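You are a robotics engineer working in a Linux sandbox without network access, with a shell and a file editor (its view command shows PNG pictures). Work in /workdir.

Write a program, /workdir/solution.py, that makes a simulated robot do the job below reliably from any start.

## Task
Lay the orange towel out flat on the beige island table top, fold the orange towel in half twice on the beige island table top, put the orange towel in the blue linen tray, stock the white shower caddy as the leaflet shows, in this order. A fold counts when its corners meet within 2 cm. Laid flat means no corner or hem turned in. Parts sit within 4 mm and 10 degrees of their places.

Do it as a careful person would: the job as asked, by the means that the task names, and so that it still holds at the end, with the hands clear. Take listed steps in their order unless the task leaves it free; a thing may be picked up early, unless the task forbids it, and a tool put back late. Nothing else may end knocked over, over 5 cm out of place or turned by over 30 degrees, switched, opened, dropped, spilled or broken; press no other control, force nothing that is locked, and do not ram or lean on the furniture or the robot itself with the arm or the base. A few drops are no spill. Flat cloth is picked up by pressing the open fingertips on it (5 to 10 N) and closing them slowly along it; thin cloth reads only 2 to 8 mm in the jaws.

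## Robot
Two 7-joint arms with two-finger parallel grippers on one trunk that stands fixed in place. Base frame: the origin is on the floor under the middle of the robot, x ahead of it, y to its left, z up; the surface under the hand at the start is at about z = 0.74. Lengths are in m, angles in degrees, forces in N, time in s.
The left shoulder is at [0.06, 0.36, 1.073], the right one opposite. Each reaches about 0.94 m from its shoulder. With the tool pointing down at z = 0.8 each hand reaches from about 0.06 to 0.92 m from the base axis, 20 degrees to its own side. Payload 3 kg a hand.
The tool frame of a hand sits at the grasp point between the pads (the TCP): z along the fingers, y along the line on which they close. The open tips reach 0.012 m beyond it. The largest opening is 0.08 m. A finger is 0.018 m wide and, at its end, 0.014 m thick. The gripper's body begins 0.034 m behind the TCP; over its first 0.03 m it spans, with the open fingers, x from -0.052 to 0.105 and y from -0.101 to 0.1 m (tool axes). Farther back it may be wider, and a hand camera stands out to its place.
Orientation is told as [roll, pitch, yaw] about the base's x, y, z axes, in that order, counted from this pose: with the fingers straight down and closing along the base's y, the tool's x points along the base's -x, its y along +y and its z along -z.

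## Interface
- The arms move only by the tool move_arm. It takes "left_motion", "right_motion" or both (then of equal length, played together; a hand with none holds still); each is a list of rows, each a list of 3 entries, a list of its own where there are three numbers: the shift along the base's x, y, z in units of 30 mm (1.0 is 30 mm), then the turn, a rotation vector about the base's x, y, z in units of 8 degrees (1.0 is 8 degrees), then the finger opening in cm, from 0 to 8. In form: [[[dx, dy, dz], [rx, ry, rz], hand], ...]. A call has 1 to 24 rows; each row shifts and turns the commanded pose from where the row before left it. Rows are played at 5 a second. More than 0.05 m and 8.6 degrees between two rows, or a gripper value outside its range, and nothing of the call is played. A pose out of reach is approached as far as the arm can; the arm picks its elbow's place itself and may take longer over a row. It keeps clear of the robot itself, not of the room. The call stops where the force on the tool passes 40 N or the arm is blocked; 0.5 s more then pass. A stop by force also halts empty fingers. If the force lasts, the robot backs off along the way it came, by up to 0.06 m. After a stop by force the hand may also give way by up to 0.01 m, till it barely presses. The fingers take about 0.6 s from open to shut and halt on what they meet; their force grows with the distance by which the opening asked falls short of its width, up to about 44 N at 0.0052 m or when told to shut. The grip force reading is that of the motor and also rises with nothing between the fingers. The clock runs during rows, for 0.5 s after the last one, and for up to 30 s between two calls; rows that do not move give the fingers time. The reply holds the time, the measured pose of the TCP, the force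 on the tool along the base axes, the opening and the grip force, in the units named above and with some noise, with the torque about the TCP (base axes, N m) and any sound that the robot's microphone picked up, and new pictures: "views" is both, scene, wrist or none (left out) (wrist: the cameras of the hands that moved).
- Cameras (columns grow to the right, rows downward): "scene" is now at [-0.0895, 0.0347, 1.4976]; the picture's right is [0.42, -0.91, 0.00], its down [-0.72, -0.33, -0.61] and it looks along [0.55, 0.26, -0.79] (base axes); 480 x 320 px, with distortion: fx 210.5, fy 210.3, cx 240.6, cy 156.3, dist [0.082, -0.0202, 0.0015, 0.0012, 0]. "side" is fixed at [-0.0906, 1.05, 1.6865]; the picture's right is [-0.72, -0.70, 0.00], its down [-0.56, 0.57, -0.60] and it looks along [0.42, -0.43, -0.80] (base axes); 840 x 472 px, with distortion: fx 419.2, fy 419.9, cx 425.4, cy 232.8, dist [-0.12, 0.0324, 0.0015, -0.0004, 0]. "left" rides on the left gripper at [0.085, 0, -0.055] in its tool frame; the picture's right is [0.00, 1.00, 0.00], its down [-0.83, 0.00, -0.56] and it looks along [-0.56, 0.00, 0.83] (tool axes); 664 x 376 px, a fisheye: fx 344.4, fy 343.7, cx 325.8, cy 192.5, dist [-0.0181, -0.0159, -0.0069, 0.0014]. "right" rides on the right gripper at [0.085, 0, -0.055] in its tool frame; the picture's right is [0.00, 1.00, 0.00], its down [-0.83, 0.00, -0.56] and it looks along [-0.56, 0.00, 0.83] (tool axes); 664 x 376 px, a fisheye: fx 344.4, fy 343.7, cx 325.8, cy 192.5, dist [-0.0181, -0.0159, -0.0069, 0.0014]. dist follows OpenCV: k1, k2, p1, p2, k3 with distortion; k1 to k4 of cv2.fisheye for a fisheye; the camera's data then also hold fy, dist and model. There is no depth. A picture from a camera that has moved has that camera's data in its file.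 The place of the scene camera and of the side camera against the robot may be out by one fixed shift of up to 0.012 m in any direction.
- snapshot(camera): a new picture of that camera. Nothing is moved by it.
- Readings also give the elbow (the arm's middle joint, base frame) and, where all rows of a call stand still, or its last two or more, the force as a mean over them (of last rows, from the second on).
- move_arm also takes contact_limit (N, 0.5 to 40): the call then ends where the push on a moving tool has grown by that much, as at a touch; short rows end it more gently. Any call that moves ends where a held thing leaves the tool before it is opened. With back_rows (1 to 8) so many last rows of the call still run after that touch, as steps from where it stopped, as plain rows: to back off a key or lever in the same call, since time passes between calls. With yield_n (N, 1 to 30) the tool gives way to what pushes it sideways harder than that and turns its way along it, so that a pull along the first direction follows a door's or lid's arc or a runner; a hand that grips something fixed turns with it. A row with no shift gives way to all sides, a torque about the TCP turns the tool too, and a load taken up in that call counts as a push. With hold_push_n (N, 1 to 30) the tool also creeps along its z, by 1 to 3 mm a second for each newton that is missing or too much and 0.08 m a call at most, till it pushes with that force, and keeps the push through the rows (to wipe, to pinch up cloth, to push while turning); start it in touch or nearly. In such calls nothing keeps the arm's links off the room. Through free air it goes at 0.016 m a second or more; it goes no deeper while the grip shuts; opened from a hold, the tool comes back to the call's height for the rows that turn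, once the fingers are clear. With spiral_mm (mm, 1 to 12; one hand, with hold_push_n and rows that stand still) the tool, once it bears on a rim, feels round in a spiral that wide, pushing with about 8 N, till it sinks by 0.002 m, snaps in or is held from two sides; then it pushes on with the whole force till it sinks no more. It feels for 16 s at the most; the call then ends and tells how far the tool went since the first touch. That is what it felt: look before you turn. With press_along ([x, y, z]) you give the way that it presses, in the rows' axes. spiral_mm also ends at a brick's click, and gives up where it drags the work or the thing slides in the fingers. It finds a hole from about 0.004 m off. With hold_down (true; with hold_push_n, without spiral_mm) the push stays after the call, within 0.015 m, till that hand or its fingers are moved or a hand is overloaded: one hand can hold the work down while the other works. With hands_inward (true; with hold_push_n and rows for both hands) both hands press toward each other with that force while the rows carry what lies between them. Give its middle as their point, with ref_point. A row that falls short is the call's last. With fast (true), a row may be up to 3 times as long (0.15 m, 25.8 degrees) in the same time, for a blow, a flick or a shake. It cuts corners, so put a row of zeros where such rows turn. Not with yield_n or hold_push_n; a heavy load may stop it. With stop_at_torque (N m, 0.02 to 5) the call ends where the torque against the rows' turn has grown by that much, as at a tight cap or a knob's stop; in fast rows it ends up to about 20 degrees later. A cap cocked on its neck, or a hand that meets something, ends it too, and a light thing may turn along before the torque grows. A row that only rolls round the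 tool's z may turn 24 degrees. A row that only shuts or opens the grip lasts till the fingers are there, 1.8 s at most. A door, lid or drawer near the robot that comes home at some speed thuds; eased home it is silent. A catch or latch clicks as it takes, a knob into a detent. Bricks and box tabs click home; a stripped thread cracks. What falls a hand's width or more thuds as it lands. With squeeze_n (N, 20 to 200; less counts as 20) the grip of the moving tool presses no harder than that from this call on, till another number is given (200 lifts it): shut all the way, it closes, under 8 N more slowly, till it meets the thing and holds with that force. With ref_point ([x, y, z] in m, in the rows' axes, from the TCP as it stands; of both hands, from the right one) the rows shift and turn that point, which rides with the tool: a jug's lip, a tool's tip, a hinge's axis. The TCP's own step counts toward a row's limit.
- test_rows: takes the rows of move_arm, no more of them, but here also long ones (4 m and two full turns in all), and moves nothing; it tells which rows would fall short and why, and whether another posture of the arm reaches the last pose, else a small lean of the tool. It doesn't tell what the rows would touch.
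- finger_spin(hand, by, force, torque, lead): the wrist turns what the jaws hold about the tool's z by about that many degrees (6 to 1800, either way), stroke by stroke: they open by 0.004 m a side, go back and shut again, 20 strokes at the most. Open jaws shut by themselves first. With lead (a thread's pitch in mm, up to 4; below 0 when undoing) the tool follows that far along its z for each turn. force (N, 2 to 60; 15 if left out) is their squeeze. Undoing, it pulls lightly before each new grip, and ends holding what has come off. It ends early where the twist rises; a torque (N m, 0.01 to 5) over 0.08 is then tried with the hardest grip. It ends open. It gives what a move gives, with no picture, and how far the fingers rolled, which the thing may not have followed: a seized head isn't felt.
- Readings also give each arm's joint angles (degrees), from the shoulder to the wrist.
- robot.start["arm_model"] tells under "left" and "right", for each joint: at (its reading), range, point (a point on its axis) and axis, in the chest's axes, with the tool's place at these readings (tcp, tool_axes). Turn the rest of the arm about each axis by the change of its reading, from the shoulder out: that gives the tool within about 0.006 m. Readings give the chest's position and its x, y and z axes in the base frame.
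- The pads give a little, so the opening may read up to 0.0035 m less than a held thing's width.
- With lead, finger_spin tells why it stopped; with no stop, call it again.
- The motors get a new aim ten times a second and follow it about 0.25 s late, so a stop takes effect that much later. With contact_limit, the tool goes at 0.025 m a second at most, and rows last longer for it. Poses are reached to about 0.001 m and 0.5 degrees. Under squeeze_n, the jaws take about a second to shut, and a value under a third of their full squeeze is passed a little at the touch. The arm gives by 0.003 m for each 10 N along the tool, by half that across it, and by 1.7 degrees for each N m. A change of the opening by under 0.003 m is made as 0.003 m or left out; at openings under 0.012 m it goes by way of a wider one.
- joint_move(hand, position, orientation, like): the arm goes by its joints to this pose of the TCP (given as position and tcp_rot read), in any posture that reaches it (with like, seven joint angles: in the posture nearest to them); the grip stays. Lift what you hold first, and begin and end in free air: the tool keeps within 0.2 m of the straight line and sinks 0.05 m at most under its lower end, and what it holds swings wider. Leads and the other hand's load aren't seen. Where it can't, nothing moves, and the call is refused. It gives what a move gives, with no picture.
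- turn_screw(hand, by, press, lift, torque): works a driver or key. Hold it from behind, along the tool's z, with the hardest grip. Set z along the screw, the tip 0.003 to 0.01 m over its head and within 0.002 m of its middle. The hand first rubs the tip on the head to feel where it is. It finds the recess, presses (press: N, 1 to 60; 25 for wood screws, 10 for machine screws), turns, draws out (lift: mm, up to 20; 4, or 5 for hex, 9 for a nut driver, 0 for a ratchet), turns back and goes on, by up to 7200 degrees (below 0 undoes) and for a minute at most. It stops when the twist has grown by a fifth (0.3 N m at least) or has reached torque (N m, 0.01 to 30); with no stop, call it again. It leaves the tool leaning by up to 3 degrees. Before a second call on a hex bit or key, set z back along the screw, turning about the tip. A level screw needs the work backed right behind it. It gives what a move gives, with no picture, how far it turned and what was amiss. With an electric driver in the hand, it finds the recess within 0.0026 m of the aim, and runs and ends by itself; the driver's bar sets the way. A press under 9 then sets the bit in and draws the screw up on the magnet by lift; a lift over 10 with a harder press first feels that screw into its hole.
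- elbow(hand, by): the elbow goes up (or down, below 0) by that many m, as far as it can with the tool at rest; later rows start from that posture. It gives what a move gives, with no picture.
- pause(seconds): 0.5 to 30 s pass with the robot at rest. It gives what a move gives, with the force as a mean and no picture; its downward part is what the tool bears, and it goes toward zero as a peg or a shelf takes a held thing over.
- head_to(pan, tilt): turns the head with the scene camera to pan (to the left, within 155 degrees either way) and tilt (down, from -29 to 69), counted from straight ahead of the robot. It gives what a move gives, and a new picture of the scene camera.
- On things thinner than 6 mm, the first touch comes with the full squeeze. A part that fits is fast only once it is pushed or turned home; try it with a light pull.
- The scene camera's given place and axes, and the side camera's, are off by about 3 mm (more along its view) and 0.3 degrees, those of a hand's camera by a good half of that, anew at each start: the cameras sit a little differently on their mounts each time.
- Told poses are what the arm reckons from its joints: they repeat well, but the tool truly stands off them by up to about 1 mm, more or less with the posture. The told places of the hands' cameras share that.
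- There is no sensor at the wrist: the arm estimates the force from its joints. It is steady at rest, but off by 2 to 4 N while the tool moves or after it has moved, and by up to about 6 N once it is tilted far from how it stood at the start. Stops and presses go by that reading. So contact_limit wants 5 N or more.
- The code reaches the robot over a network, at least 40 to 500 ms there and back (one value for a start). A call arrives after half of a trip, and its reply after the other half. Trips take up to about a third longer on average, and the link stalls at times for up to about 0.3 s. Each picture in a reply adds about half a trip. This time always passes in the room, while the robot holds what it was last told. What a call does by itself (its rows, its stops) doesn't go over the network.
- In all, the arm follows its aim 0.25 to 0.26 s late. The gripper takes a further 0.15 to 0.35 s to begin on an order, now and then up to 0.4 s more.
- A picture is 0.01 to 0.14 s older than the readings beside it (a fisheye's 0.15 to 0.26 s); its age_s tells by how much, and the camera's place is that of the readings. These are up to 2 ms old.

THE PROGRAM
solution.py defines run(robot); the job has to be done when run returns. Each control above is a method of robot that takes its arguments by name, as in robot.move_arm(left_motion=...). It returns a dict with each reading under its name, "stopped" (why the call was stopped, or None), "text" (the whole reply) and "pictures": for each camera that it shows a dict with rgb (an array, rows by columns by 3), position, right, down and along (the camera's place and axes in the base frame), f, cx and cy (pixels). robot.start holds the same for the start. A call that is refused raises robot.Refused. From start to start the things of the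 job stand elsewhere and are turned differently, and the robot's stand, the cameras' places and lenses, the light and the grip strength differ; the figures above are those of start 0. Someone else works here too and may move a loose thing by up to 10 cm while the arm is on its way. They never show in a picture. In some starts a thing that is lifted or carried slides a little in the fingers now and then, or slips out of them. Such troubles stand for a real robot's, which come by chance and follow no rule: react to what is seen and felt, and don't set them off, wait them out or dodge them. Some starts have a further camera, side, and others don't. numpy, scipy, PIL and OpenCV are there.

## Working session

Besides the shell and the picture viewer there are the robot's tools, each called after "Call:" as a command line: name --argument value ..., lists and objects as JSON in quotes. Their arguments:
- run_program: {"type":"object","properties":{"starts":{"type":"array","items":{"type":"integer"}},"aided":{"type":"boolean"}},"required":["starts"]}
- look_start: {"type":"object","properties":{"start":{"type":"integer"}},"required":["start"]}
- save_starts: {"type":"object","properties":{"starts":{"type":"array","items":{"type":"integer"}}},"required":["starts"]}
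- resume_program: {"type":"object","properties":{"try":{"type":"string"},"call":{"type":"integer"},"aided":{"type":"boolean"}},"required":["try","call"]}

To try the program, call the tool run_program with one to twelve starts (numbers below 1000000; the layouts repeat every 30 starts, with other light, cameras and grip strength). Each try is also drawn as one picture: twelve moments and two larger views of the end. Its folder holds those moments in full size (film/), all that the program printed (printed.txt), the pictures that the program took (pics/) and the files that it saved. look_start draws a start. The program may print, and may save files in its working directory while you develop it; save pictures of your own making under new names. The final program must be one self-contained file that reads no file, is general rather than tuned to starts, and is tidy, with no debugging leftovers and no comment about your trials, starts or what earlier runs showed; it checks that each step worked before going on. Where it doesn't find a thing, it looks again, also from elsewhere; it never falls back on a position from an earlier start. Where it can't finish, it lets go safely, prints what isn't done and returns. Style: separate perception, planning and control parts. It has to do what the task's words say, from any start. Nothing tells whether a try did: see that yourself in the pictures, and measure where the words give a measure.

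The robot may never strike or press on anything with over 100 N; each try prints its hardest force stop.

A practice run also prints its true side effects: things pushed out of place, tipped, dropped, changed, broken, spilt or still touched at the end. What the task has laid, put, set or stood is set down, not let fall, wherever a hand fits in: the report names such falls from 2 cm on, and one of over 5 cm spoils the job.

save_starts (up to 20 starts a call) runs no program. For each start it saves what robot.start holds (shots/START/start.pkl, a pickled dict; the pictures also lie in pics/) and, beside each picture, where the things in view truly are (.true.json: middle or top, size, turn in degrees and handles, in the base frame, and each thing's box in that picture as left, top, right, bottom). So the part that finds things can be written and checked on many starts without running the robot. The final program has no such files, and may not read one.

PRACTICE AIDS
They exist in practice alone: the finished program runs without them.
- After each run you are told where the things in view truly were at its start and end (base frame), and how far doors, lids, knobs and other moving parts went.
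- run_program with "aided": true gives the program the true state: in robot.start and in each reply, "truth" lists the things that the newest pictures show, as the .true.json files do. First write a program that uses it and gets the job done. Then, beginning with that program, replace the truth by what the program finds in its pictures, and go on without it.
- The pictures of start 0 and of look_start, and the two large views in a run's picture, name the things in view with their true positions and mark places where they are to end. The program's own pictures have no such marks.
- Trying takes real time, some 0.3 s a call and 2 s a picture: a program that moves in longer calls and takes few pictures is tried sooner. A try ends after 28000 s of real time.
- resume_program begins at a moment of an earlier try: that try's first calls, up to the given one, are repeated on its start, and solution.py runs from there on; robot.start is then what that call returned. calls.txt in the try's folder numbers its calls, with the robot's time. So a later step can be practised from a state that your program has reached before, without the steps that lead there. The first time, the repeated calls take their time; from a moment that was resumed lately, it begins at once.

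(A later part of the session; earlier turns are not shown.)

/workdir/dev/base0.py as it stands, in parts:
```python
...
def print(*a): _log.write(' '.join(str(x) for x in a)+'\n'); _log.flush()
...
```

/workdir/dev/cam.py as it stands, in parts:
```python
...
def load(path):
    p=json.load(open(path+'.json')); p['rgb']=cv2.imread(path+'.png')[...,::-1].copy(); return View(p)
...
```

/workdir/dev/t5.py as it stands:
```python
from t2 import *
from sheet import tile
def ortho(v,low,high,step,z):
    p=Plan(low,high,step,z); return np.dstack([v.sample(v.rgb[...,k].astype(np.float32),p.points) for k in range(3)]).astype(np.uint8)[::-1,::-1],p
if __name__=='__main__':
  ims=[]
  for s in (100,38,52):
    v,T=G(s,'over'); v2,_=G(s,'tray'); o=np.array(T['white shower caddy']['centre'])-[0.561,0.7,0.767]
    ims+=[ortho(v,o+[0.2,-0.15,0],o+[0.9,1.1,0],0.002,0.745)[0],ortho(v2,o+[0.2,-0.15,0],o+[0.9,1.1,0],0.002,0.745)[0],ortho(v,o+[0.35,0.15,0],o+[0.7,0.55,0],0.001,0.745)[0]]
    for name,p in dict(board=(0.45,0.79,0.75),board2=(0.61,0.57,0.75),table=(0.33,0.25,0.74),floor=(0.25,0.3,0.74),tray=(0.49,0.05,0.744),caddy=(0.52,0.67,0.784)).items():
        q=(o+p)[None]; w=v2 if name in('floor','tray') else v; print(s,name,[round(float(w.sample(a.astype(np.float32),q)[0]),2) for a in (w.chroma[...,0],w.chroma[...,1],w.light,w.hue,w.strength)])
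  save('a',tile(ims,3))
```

View /workdir/tmp/a.png

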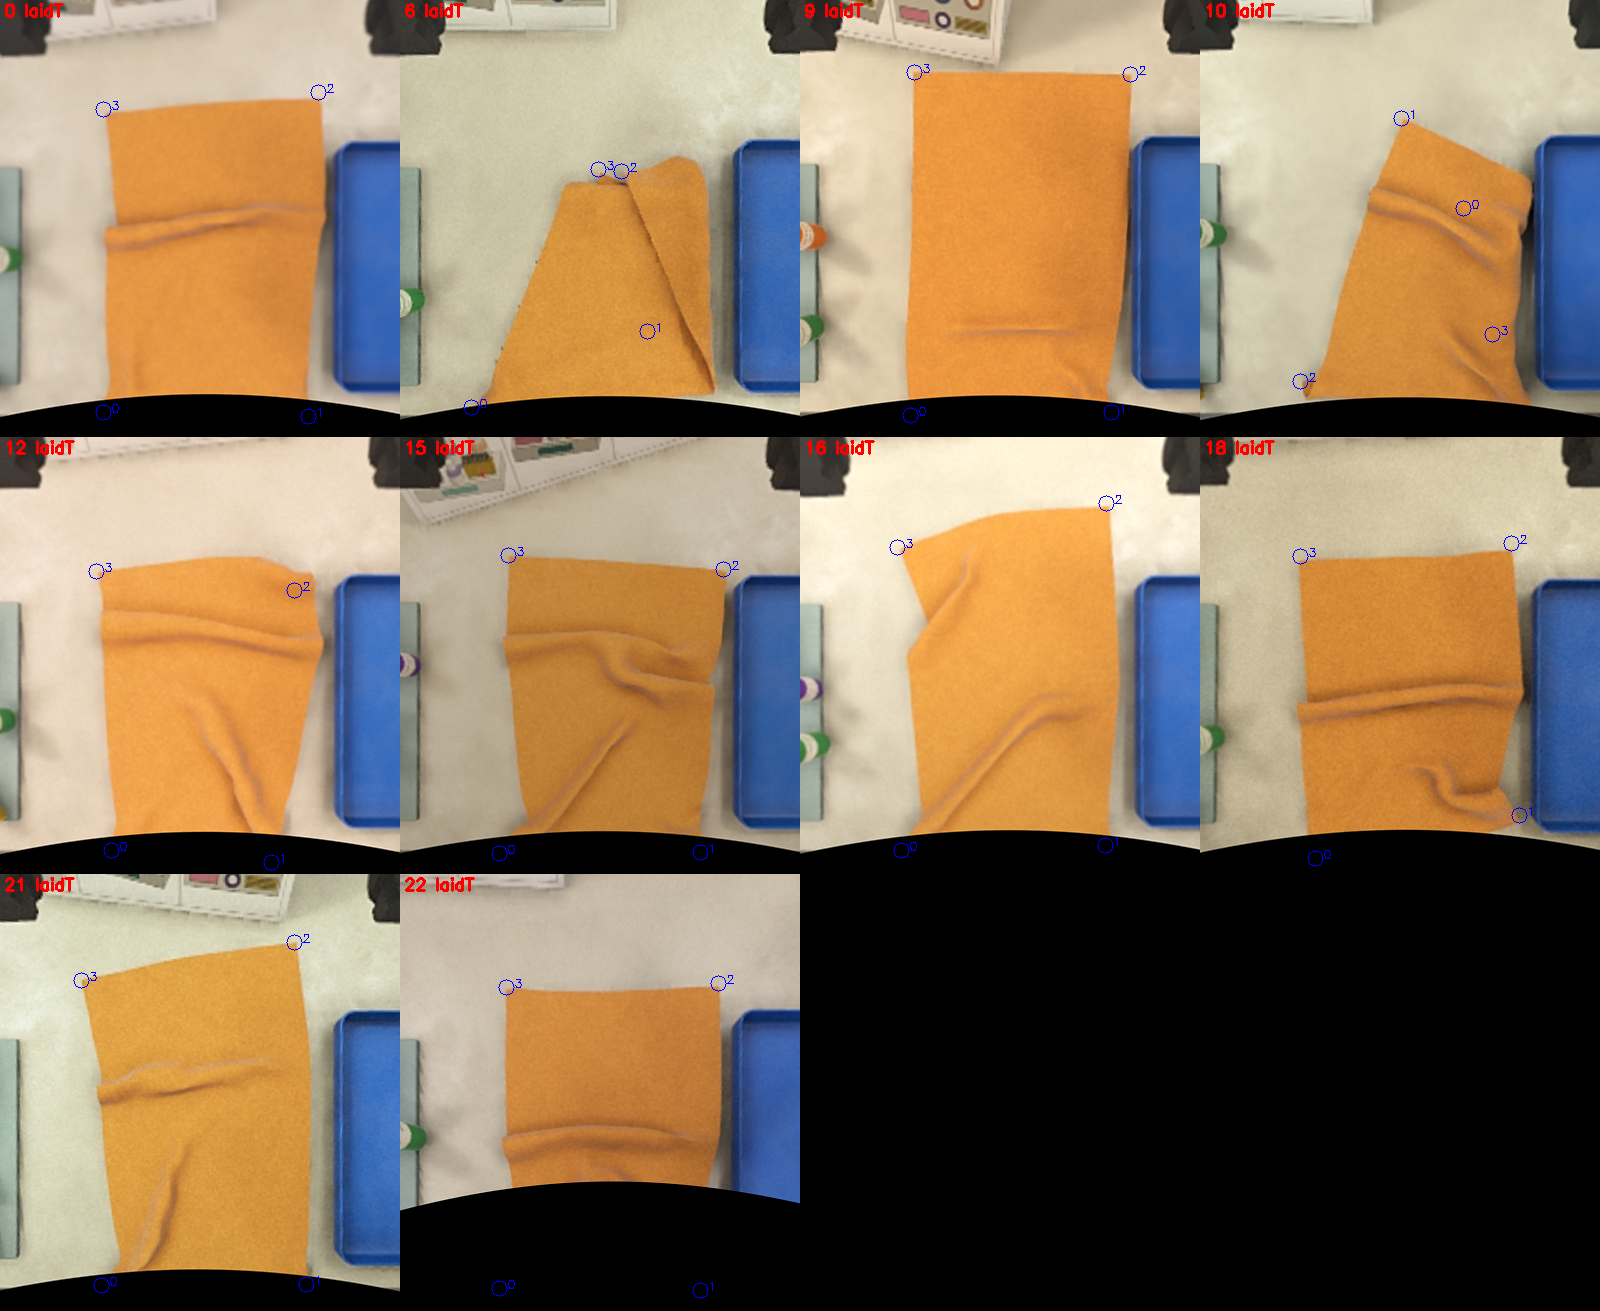

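```bash
cd /workdir/dev; sed -i "s/v,T=G(s,'over'); v2/v,_=G(s,'over'); T=G(s,'caddy1')[1]; v2/" t5.py; python t5.py
```

```text
100 board [-0.16, 0.07, 0.7, 156.02, 0.18]
100 board2 [-0.15, 0.07, 0.86, 154.73, 0.16]
100 table [0.01, -0.0, 0.96, 323.78, 0.01]
100 floor [-0.04, 0.09, 0.48, 116.09, 0.1]
100 tray [-0.45, 0.61, 0.67, 126.42, 0.76]
100 caddy [-0.05, 0.1, 1.25, 113.78, 0.11]
38 board [-0.13, 0.07, 0.87, 151.29, 0.14]
38 board2 [-0.13, 0.07, 0.86, 153.14, 0.15]
38 table [0.0, -0.0, 1.01, 320.25, 0.0]
38 floor [-0.03, 0.07, 0.41, 112.23, 0.08]
38 tray [-0.45, 0.6, 0.66, 126.68, 0.75]
38 caddy [-0.05, 0.11, 1.21, 114.61, 0.12]
52 board [-0.13, 0.06, 0.88, 154.48, 0.14]
52 board2 [-0.14, 0.06, 0.85, 155.94, 0.15]
52 table [0.0, -0.01, 0.93, 299.07, 0.01]
52 floor [-0.04, 0.08, 0.37, 117.81, 0.09]
52 tray [-0.42, 0.6, 0.63, 125.18, 0.74]
52 caddy [-0.04, 0.08, 1.09, 116.8, 0.09]
```

View /workdir/tmp/a.png

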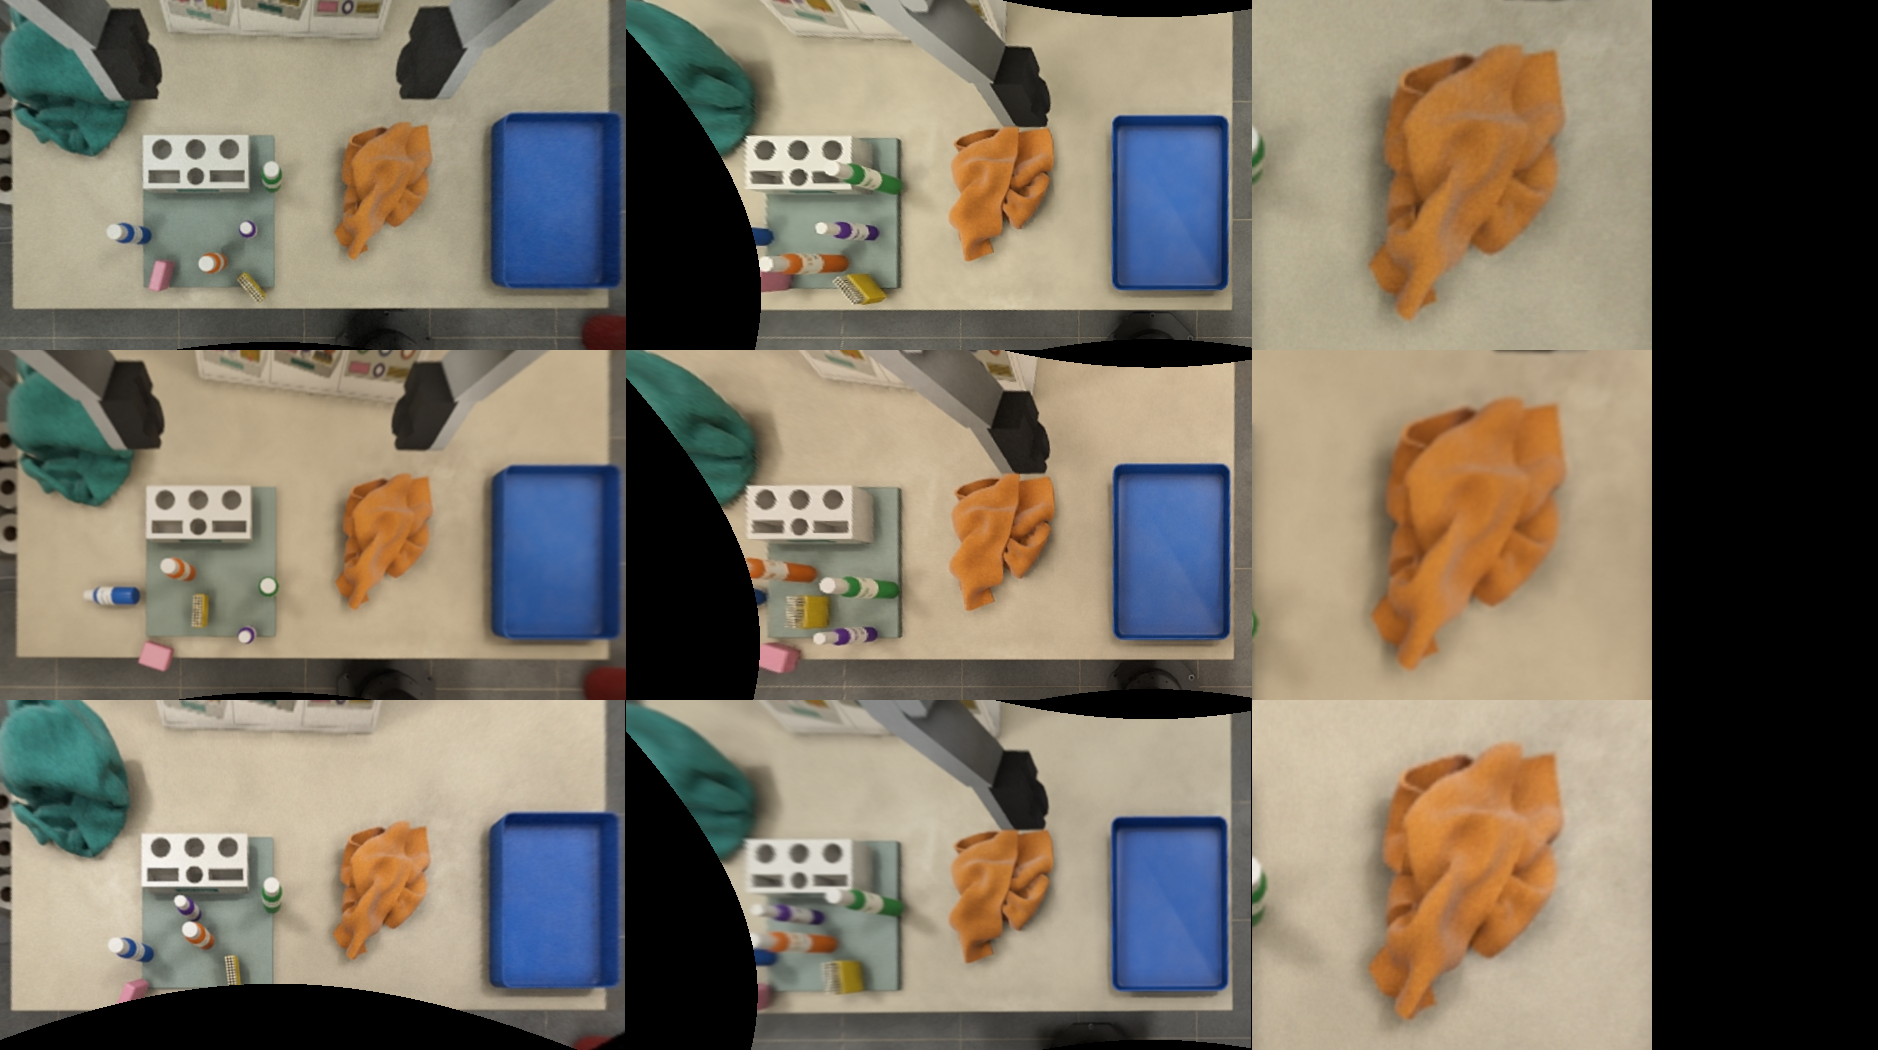

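```bash
cd /workdir; cat dev/e22.py dev/e23.py; echo; cut -c1-330 runs/023_start9/log.txt; echo; cut -c1-200 runs/028_start9/log.txt; python - <<'E'
import pickle
st=pickle.load(open('shots/0/start.pkl','rb')); print(st.keys()); print({k:v for k,v in st['pictures']['left'].items() if k!='rgb'})
E
cat runs/028_start9/calls.txt | tail -5 | cut -c1-300
```

```text
def run(robot):
    b=X(robot); print('off [0 0]')
    rep=lambda t,**k: report(b,t,order=(0,1,2,3),**k)
    rep('start'); c=b.corners()
    b.go(left=([0.40,0.55,1.05],rpy(0,0,0),8))
    mx=c[:,0].mean()+0.078; hy=c[:,1].mean()
    for name,w,ins,f,roll in [('a',8,0.045,25,0),('b',8,0.025,25,0),('c',7,0.045,15,0),('d',8,0.02,15,12)]:
        R=rv([-roll,0,0])@rpy(0,0,0)
        p=[mx,hy-ins]
        b.go(right=[([*p,0.84],R,w),([*p,0.785],R,w),([*p,0.772],R,w)])
        b.still([Rr],[w,w,w,w,0,0],hold_push_n=f); b.say(name,Rr); b.snap(Rr,name)
        b.still([Rr],[0,0,0,w,w],hold_push_n=6); b.say('opened',Rr)
        b.go(right=([*p,0.84],R,w)); rep(name)
def run(robot):
    b=X(robot); print('off [0 0]')
    rep=lambda t,**k: report(b,t,order=(0,1,2,3),**k)
    rep('start'); c=b.corners()
    m=[c[:,0].mean()+0.078,c[:,1].mean()-0.115]
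    b.go(right=([0.42,-0.02,0.98],rpy(0,0,90),8))
    pressturn(b,L,m,[0.46,0.28],0,-90,0.773)
    b.go(left=[([0.45,0.35,0.95],rpy(0,0,-60),8),([0.42,0.5,1.05],rpy(0,0,-30),8)]); rep('turned'); c=b.corners()
    w=8; R=rpy(0,0,90)
    p=[c[:,0].mean()-0.045,c[:,1].mean()-0.078]; R=carry(Rr,[*p,0.76],90,0,0.70)[1]
    b.go(right=[([*p,0.86],R,w),([*p,0.785],R,w),([*p,0.772],R,w)])
    b.still([Rr],[w,w,w,w,0,0],hold_push_n=18); b.say('pinch',Rr); b.snap(Rr,'pinch')
    R=rpy(0,0,90)
    b.go(right=[([p[0]-0.03,p[1],0.86],R),([p[0]-0.10,p[1]-0.02,1.03],R),([0.255,0.015,1.03],R)],step=0.03); rep('hang'); b.snap('side','hang'); b.snap('scene','hang')
    b.go(right=[([0.255,0.015,0.85],R),([0.30,0.015,0.82],R),([0.42,0.015,0.81],R)],step=0.025); b.snap('side','half'); b.snap(Rr,'half')
    b.go(right=[([0.54,0.015,0.80],R),([0.565,0.015,0.772],R)],step=0.025); rep('in'); b.snap(Rr,'in')
    b.still([Rr],[0,0,0,w,w],hold_push_n=6); b.say('opened',Rr)
    b.go(right=[([0.565,0.015,0.85],R,8),([0.49,0.015,1.0],rpy(0,15,0),8)]); rep('free'); b.snap(Rr,'endT'); b.snap(Rr,'end')

off [0 0]
[home] t=236 real=15 left: p=[0.5003, 0.4003, 1.0492] r=[0.0, 0.1, -0.1] F=[0.3, -1.1, -0.6] o=0.0801 g=0.0 j=[-11.3, -16.7, 5.9, 140.1, 2.0, 56.6, -6.9]
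[pinched] t=245 real=48 left: p=[0.4463, 0.3499, 0.7597] r=[0.2, -2.8, -90.1] F=[-0.1, 0.0, 9.9] o=0.0095 g=36.9 j=[1.8, 19.9, 2.8, 154.8, 21.2, 5.2, -106.8] right: p=[0.4464, 0.1754, 0.7589] r=[-0.3, -3.4, 89.7] F=[0.8, 0.1, 9.5] o=0.0091 g=35.3 j=[39.0, 46.9, 15.4, 100.9, -17.6, 31.8, -25.3]
short right 0.007 [0.4446 0.1716 0.9234] [34.1, 28.8, 21.7, 103.9, -11.4, 47.6, -29.3]
hang0    L1 [0.464 0.384] dx [  0.  -1. -31. -51.] dy [  0. -18. -13.  -4.] z [51. 39. 38. 48.] top 0.933
[out] t=252 real=91 left: p=[0.2554, 0.3515, 0.9502] r=[-44.5, -2.1, -87.6] F=[-1.2, -2.5, -0.9] o=0.0084 g=33.9 j=[5.0, -20.8, -5.7, 160.2, 1.5, 84.9, -88.7] right: p=[0.2556, 0.1737, 0.9498] r=[44.6, -2.1, 87.8] F=[1.7, 3.0, -2.1] o=0.008 g=31.7 j=[23.7, 29.1, 38.8, 108.2, 23.9, 70.2, -39.3]
hang     L1 [0.26  0.381] dx [  0.  -4. -31. -49.] dy [  0. -13. -11.   0.] z [69. 65. 65. 85.] top 0.956
[low] t=255 real=107 left: p=[0.2543, 0.3513, 0.8002] r=[-35.7, -2.5, -88.4] F=[-1.6, -1.7, 1.1] o=0.0084 g=33.6 j=[6.4, 2.9, -5.7, 167.4, 5.1, 45.4, -93.3] right: p=[0.2537, 0.1725, 0.8001] r=[35.8, -2.4, 88.5] F=[1.1, 3.4, -1.0] o=0.008 g=31.1 j=[31.4, 41.4, 32.2, 111.6, 14.9, 49.3, -41.0]
low      L1 [0.259 0.382] dx [  0.  -5. -34. -50.] dy [  0. -15. -13.  -2.] z [-82. -87. -87. -68.] top 0.805
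half     L1 [0.263 0.383] dx [  0.  -4. -18. -35.] dy [  0. -12. -11.  -2.] z [-51. -54. -50. -33.] top 0.795
   half [[0.27, 0.383, 0.688], [0.233, 0.381, 0.703], [0.252, 0.372, 0.688], [0.265, 0.371, 0.685]] 0.19 0.795
on       L1 [0.344 0.381] dx [  0. -13. -17. -19.] dy [  0. -10.  -9.   1.] z [ 3.  5. 13. 26.] top 0.795
   on [[0.344, 0.381, 0.743], [0.325, 0.382, 0.766], [0.327, 0.372, 0.753], [0.331, 0.371, 0.745]] 0.24 0.796
laid     L1 [0.384 0.383] dx [  0. -14. -18. -19.] dy [  0. -10.  -9.   1.] z [ 3.  5. 13. 26.] top 0.78
   laid [[0.384, 0.383, 0.743], [0.365, 0.384, 0.766], [0.366, 0.374, 0.753], [0.37, 0.373, 0.745]] 0.25 0.78
[out] t=272 real=214 left: p=[0.2555, 0.3508, 0.9508] r=[-49.3, -2.1, -87.4] F=[-1.0, -0.6, 0.1] o=0.0073 g=31.2 j=[3.9, -16.6, -4.5, 157.6, 2.2, 88.1, -89.2] right: p=[0.2553, 0.1731, 0.9505] r=[49.6, -1.7, 87.5] F=[1.4, 0.9, -2.0] o=0.0073 g=28.3 j=[27.6, 29.9, 33.3, 105.9, 28.8, 75.0, -41.9]
hang     L1 [0.256 0.383] dx [  0.  -3. -32. -48.] dy [  0. -12. -12.  -1.] z [70. 65. 65. 86.] top 0.956
[low] t=274 real=233 left: p=[0.2539, 0.3512, 0.8296] r=[-50.1, -1.9, -87.7] F=[-1.2, -0.9, 0.5] o=0.0073 g=31.2 j=[4.5, 6.1, -4.3, 158.7, 3.8, 65.4, -91.8] right: p=[0.2553, 0.1727, 0.83] r=[50.1, -1.8, 87.9] F=[-1.1, 1.9, -2.1] o=0.0073 g=29.1 j=[31.6, 42.8, 29.2, 104.7, 25.9, 65.4, -47.3]
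low      L1 [0.245 0.382] dx [  0.  -4. -30. -45.] dy [  0. -12. -12.   0.] z [-51. -57. -55. -33.] top 0.836
half     L1 [0.267 0.384] dx [  0.  -5. -18. -33.] dy [  0. -11. -13.  -1.] z [-38. -45. -42. -14.] top 0.825
   half [[0.267, 0.384, 0.702], [0.234, 0.383, 0.726], [0.248, 0.371, 0.699], [0.262, 0.373, 0.695]] 0.18 0.825
on       L1 [0.357 0.383] dx [  0. -13. -19.  -9.] dy [  0. -10. -13.   1.] z [ 3.  5. 14. 24.] top 0.825
   on [[0.357, 0.383, 0.743], [0.348, 0.384, 0.764], [0.338, 0.37, 0.754], [0.344, 0.373, 0.745]] 0.21 0.825
laid     L1 [0.38  0.384] dx [  0. -13. -18.  -8.] dy [  0. -10. -13.   1.] z [ 3.  5. 14. 26.] top 0.779
   laid [[0.38, 0.384, 0.743], [0.372, 0.385, 0.766], [0.362, 0.371, 0.754], [0.367, 0.374, 0.745]] 0.25 0.779
free     L1 [0.378 0.383] dx [  0. -13. -19.  -9.] dy [  0. -10. -13.   1.] z [ 3.  5. 14. 26.] top 0.776
   free [[0.378, 0.383, 0.743], [0.369, 0.384, 0.766], [0.359, 0.37, 0.754], [0.365, 0.373, 0.745]] 0.28 0.776

off [0 0]
start    L1 [0.378 0.383] dx [  0.  -9. -19. -13.] dy [  0.   1. -13. -10.] z [ 3. 26. 14.  5.] top 0.776
[press] t=298 real=21 left: p=[0.4452, 0.2623, 0.7705] r=[0.0, -0.2, -0.3] F=[-1.2, -0.3, 2.3] o=0.0801 g=0.1 j=[17.1, 18.3, -1.9, 154.3, 4.4, 7.2, 10.7]
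[turned] t=301 real=37 left: p=[0.4406, 0.27, 0.7676] r=[0.2, 0.2, -89.8] F=[-0.8, 0.4, 5.3] o=0.0798 g=0.0 j=[-3.4, 19.2, 10.6, 154.0, -27.7, 7.8, -55.8]
turned   L1 [0.555 0.345] dx [  0.   1. -15. -12.] dy [ 0.  7. 17. 13.] z [ 3. 27. 14.  5.] top 0.775
[pinch] t=314 real=77 right: p=[0.5173, 0.2865, 0.763] r=[-1.4, -3.3, 90.1] F=[-0.6, 2.5, 19.5] o=0.0182 g=36.6 j=[48.8, 70.3, 10.6, 53.2, -11.2, 53.8, -31.5]
   pinch [[0.55, 0.336, 0.743], [0.556, 0.341, 0.767], [0.546, 0.355, 0.768], [0.544, 0.351, 0.753]] 0.22 0.79
pinch    L1 [0.55  0.336] dx [ 0.  6. -4. -6.] dy [ 0.  5. 19. 15.] z [ 3. 27. 28. 13.] top 0.79
short right 0.015 [0.2633 0.0118 1.0155] [44.7, -17.8, 16.6, 145.7, 5.7, 52.0, -33.1]
hang     L1 [0.285 0.063] dx [ 0. 16.  6.  3.] dy [ 0.  3. 18. 12.] z [236. 274. 274. 257.] top 1.041
   far [[0.628, 0.066, 0.777], [0.642, 0.07, 0.815], [0.632, 0.084, 0.815], [0.629, 0.079, 0.798]] 0.2 0.84
far      L1 [0.628 0.066] dx [ 0. 14.  4.  1.] dy [ 0.  4. 18. 13.] z [37. 75. 75. 58.] top 0.84
in       L1 [0.599 0.064] dx [ 0.  4. -4. -7.] dy [ 0.  8. 21. 16.] z [ 7. 31. 33. 16.] top 0.795
   in [[0.599, 0.064, 0.747], [0.603, 0.072, 0.771], [0.595, 0.085, 0.773], [0.592, 0.081, 0.756]] 0.21 0.795
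[in] t=329 real=182 right: p=[0.5661, 0.0163, 0.7695] r=[0.0, -0.1, 90.1] F=[2.4, -2.0, 7.9] o=0.0161 g=34.0 j=[29.1, 41.1, 7.6, 107.1, -9.2, 32.3, -47.5]
[opened] t=334 real=200 right: p=[0.5661, 0.0164, 0.7717] r=[0.5, -0.2, 90.2] F=[2.2, 0.0, 1.4] o=0.0798 g=0.2 j=[28.6, 41.0, 8.0, 106.9, -8.9, 33.0, -48.0]
   opened [[0.597, 0.076, 0.747], [0.61, 0.08, 0.765], [0.598, 0.09, 0.756], [0.599, 0.087, 0.751]] 0.26 0.778
free     L1 [0.598 0.076] dx [ 0. 12.  0.  2.] dy [ 0.  4. 14. 11.] z [ 7. 26. 16. 11.] top 0.778
   end [[0.598, 0.076, 0.747], [0.61, 0.08, 0.766], [0.598, 0.09, 0.756], [0.6, 0.087, 0.751]] 0.26 0.778
   end2 [[0.598, 0.076, 0.747], [0.61, 0.08, 0.766], [0.598, 0.09, 0.756], [0.6, 0.087, 0.751]] 0.26 0.778
dict_keys(['stopped', 'text', 'time', 'left_position', 'left_tcp_rot', 'left_ft_force', 'left_wrist_torque', 'left_opening', 'left_gripper_force', 'left_joint angles', 'left_elbow', 'right_position', 'right_tcp_rot', 'right_ft_force', 'right_wrist_torque', 'right_opening', 'right_gripper_force', 'right_joint angles', 'right_elbow', 'chest position', 'chest axes', 'head pan, tilt', 'pictures', 'arm_model'])
{'position': array([0.3125, 0.4239, 1.0768]), 'right': array([1.2e-03, 1.0e+00, 9.0e-04]), 'down': array([ 0.8272, -0.0015,  0.5619]), 'along': array([ 0.5619,  0.    , -0.8272]), 'f': 344.4, 'cx': 325.8, 'cy': 192.5, 'fy': 343.7, 'dist': array([-0.0181, -0.0159, -0.0069,  0.0014]), 'model': 'fisheye', 'age_s': 0.234}
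155 338.1 s move_arm
156 338.5 s snapshot
157 339.1 s snapshot
158 341.9 s move_arm
159 342.3 s snapshot
```

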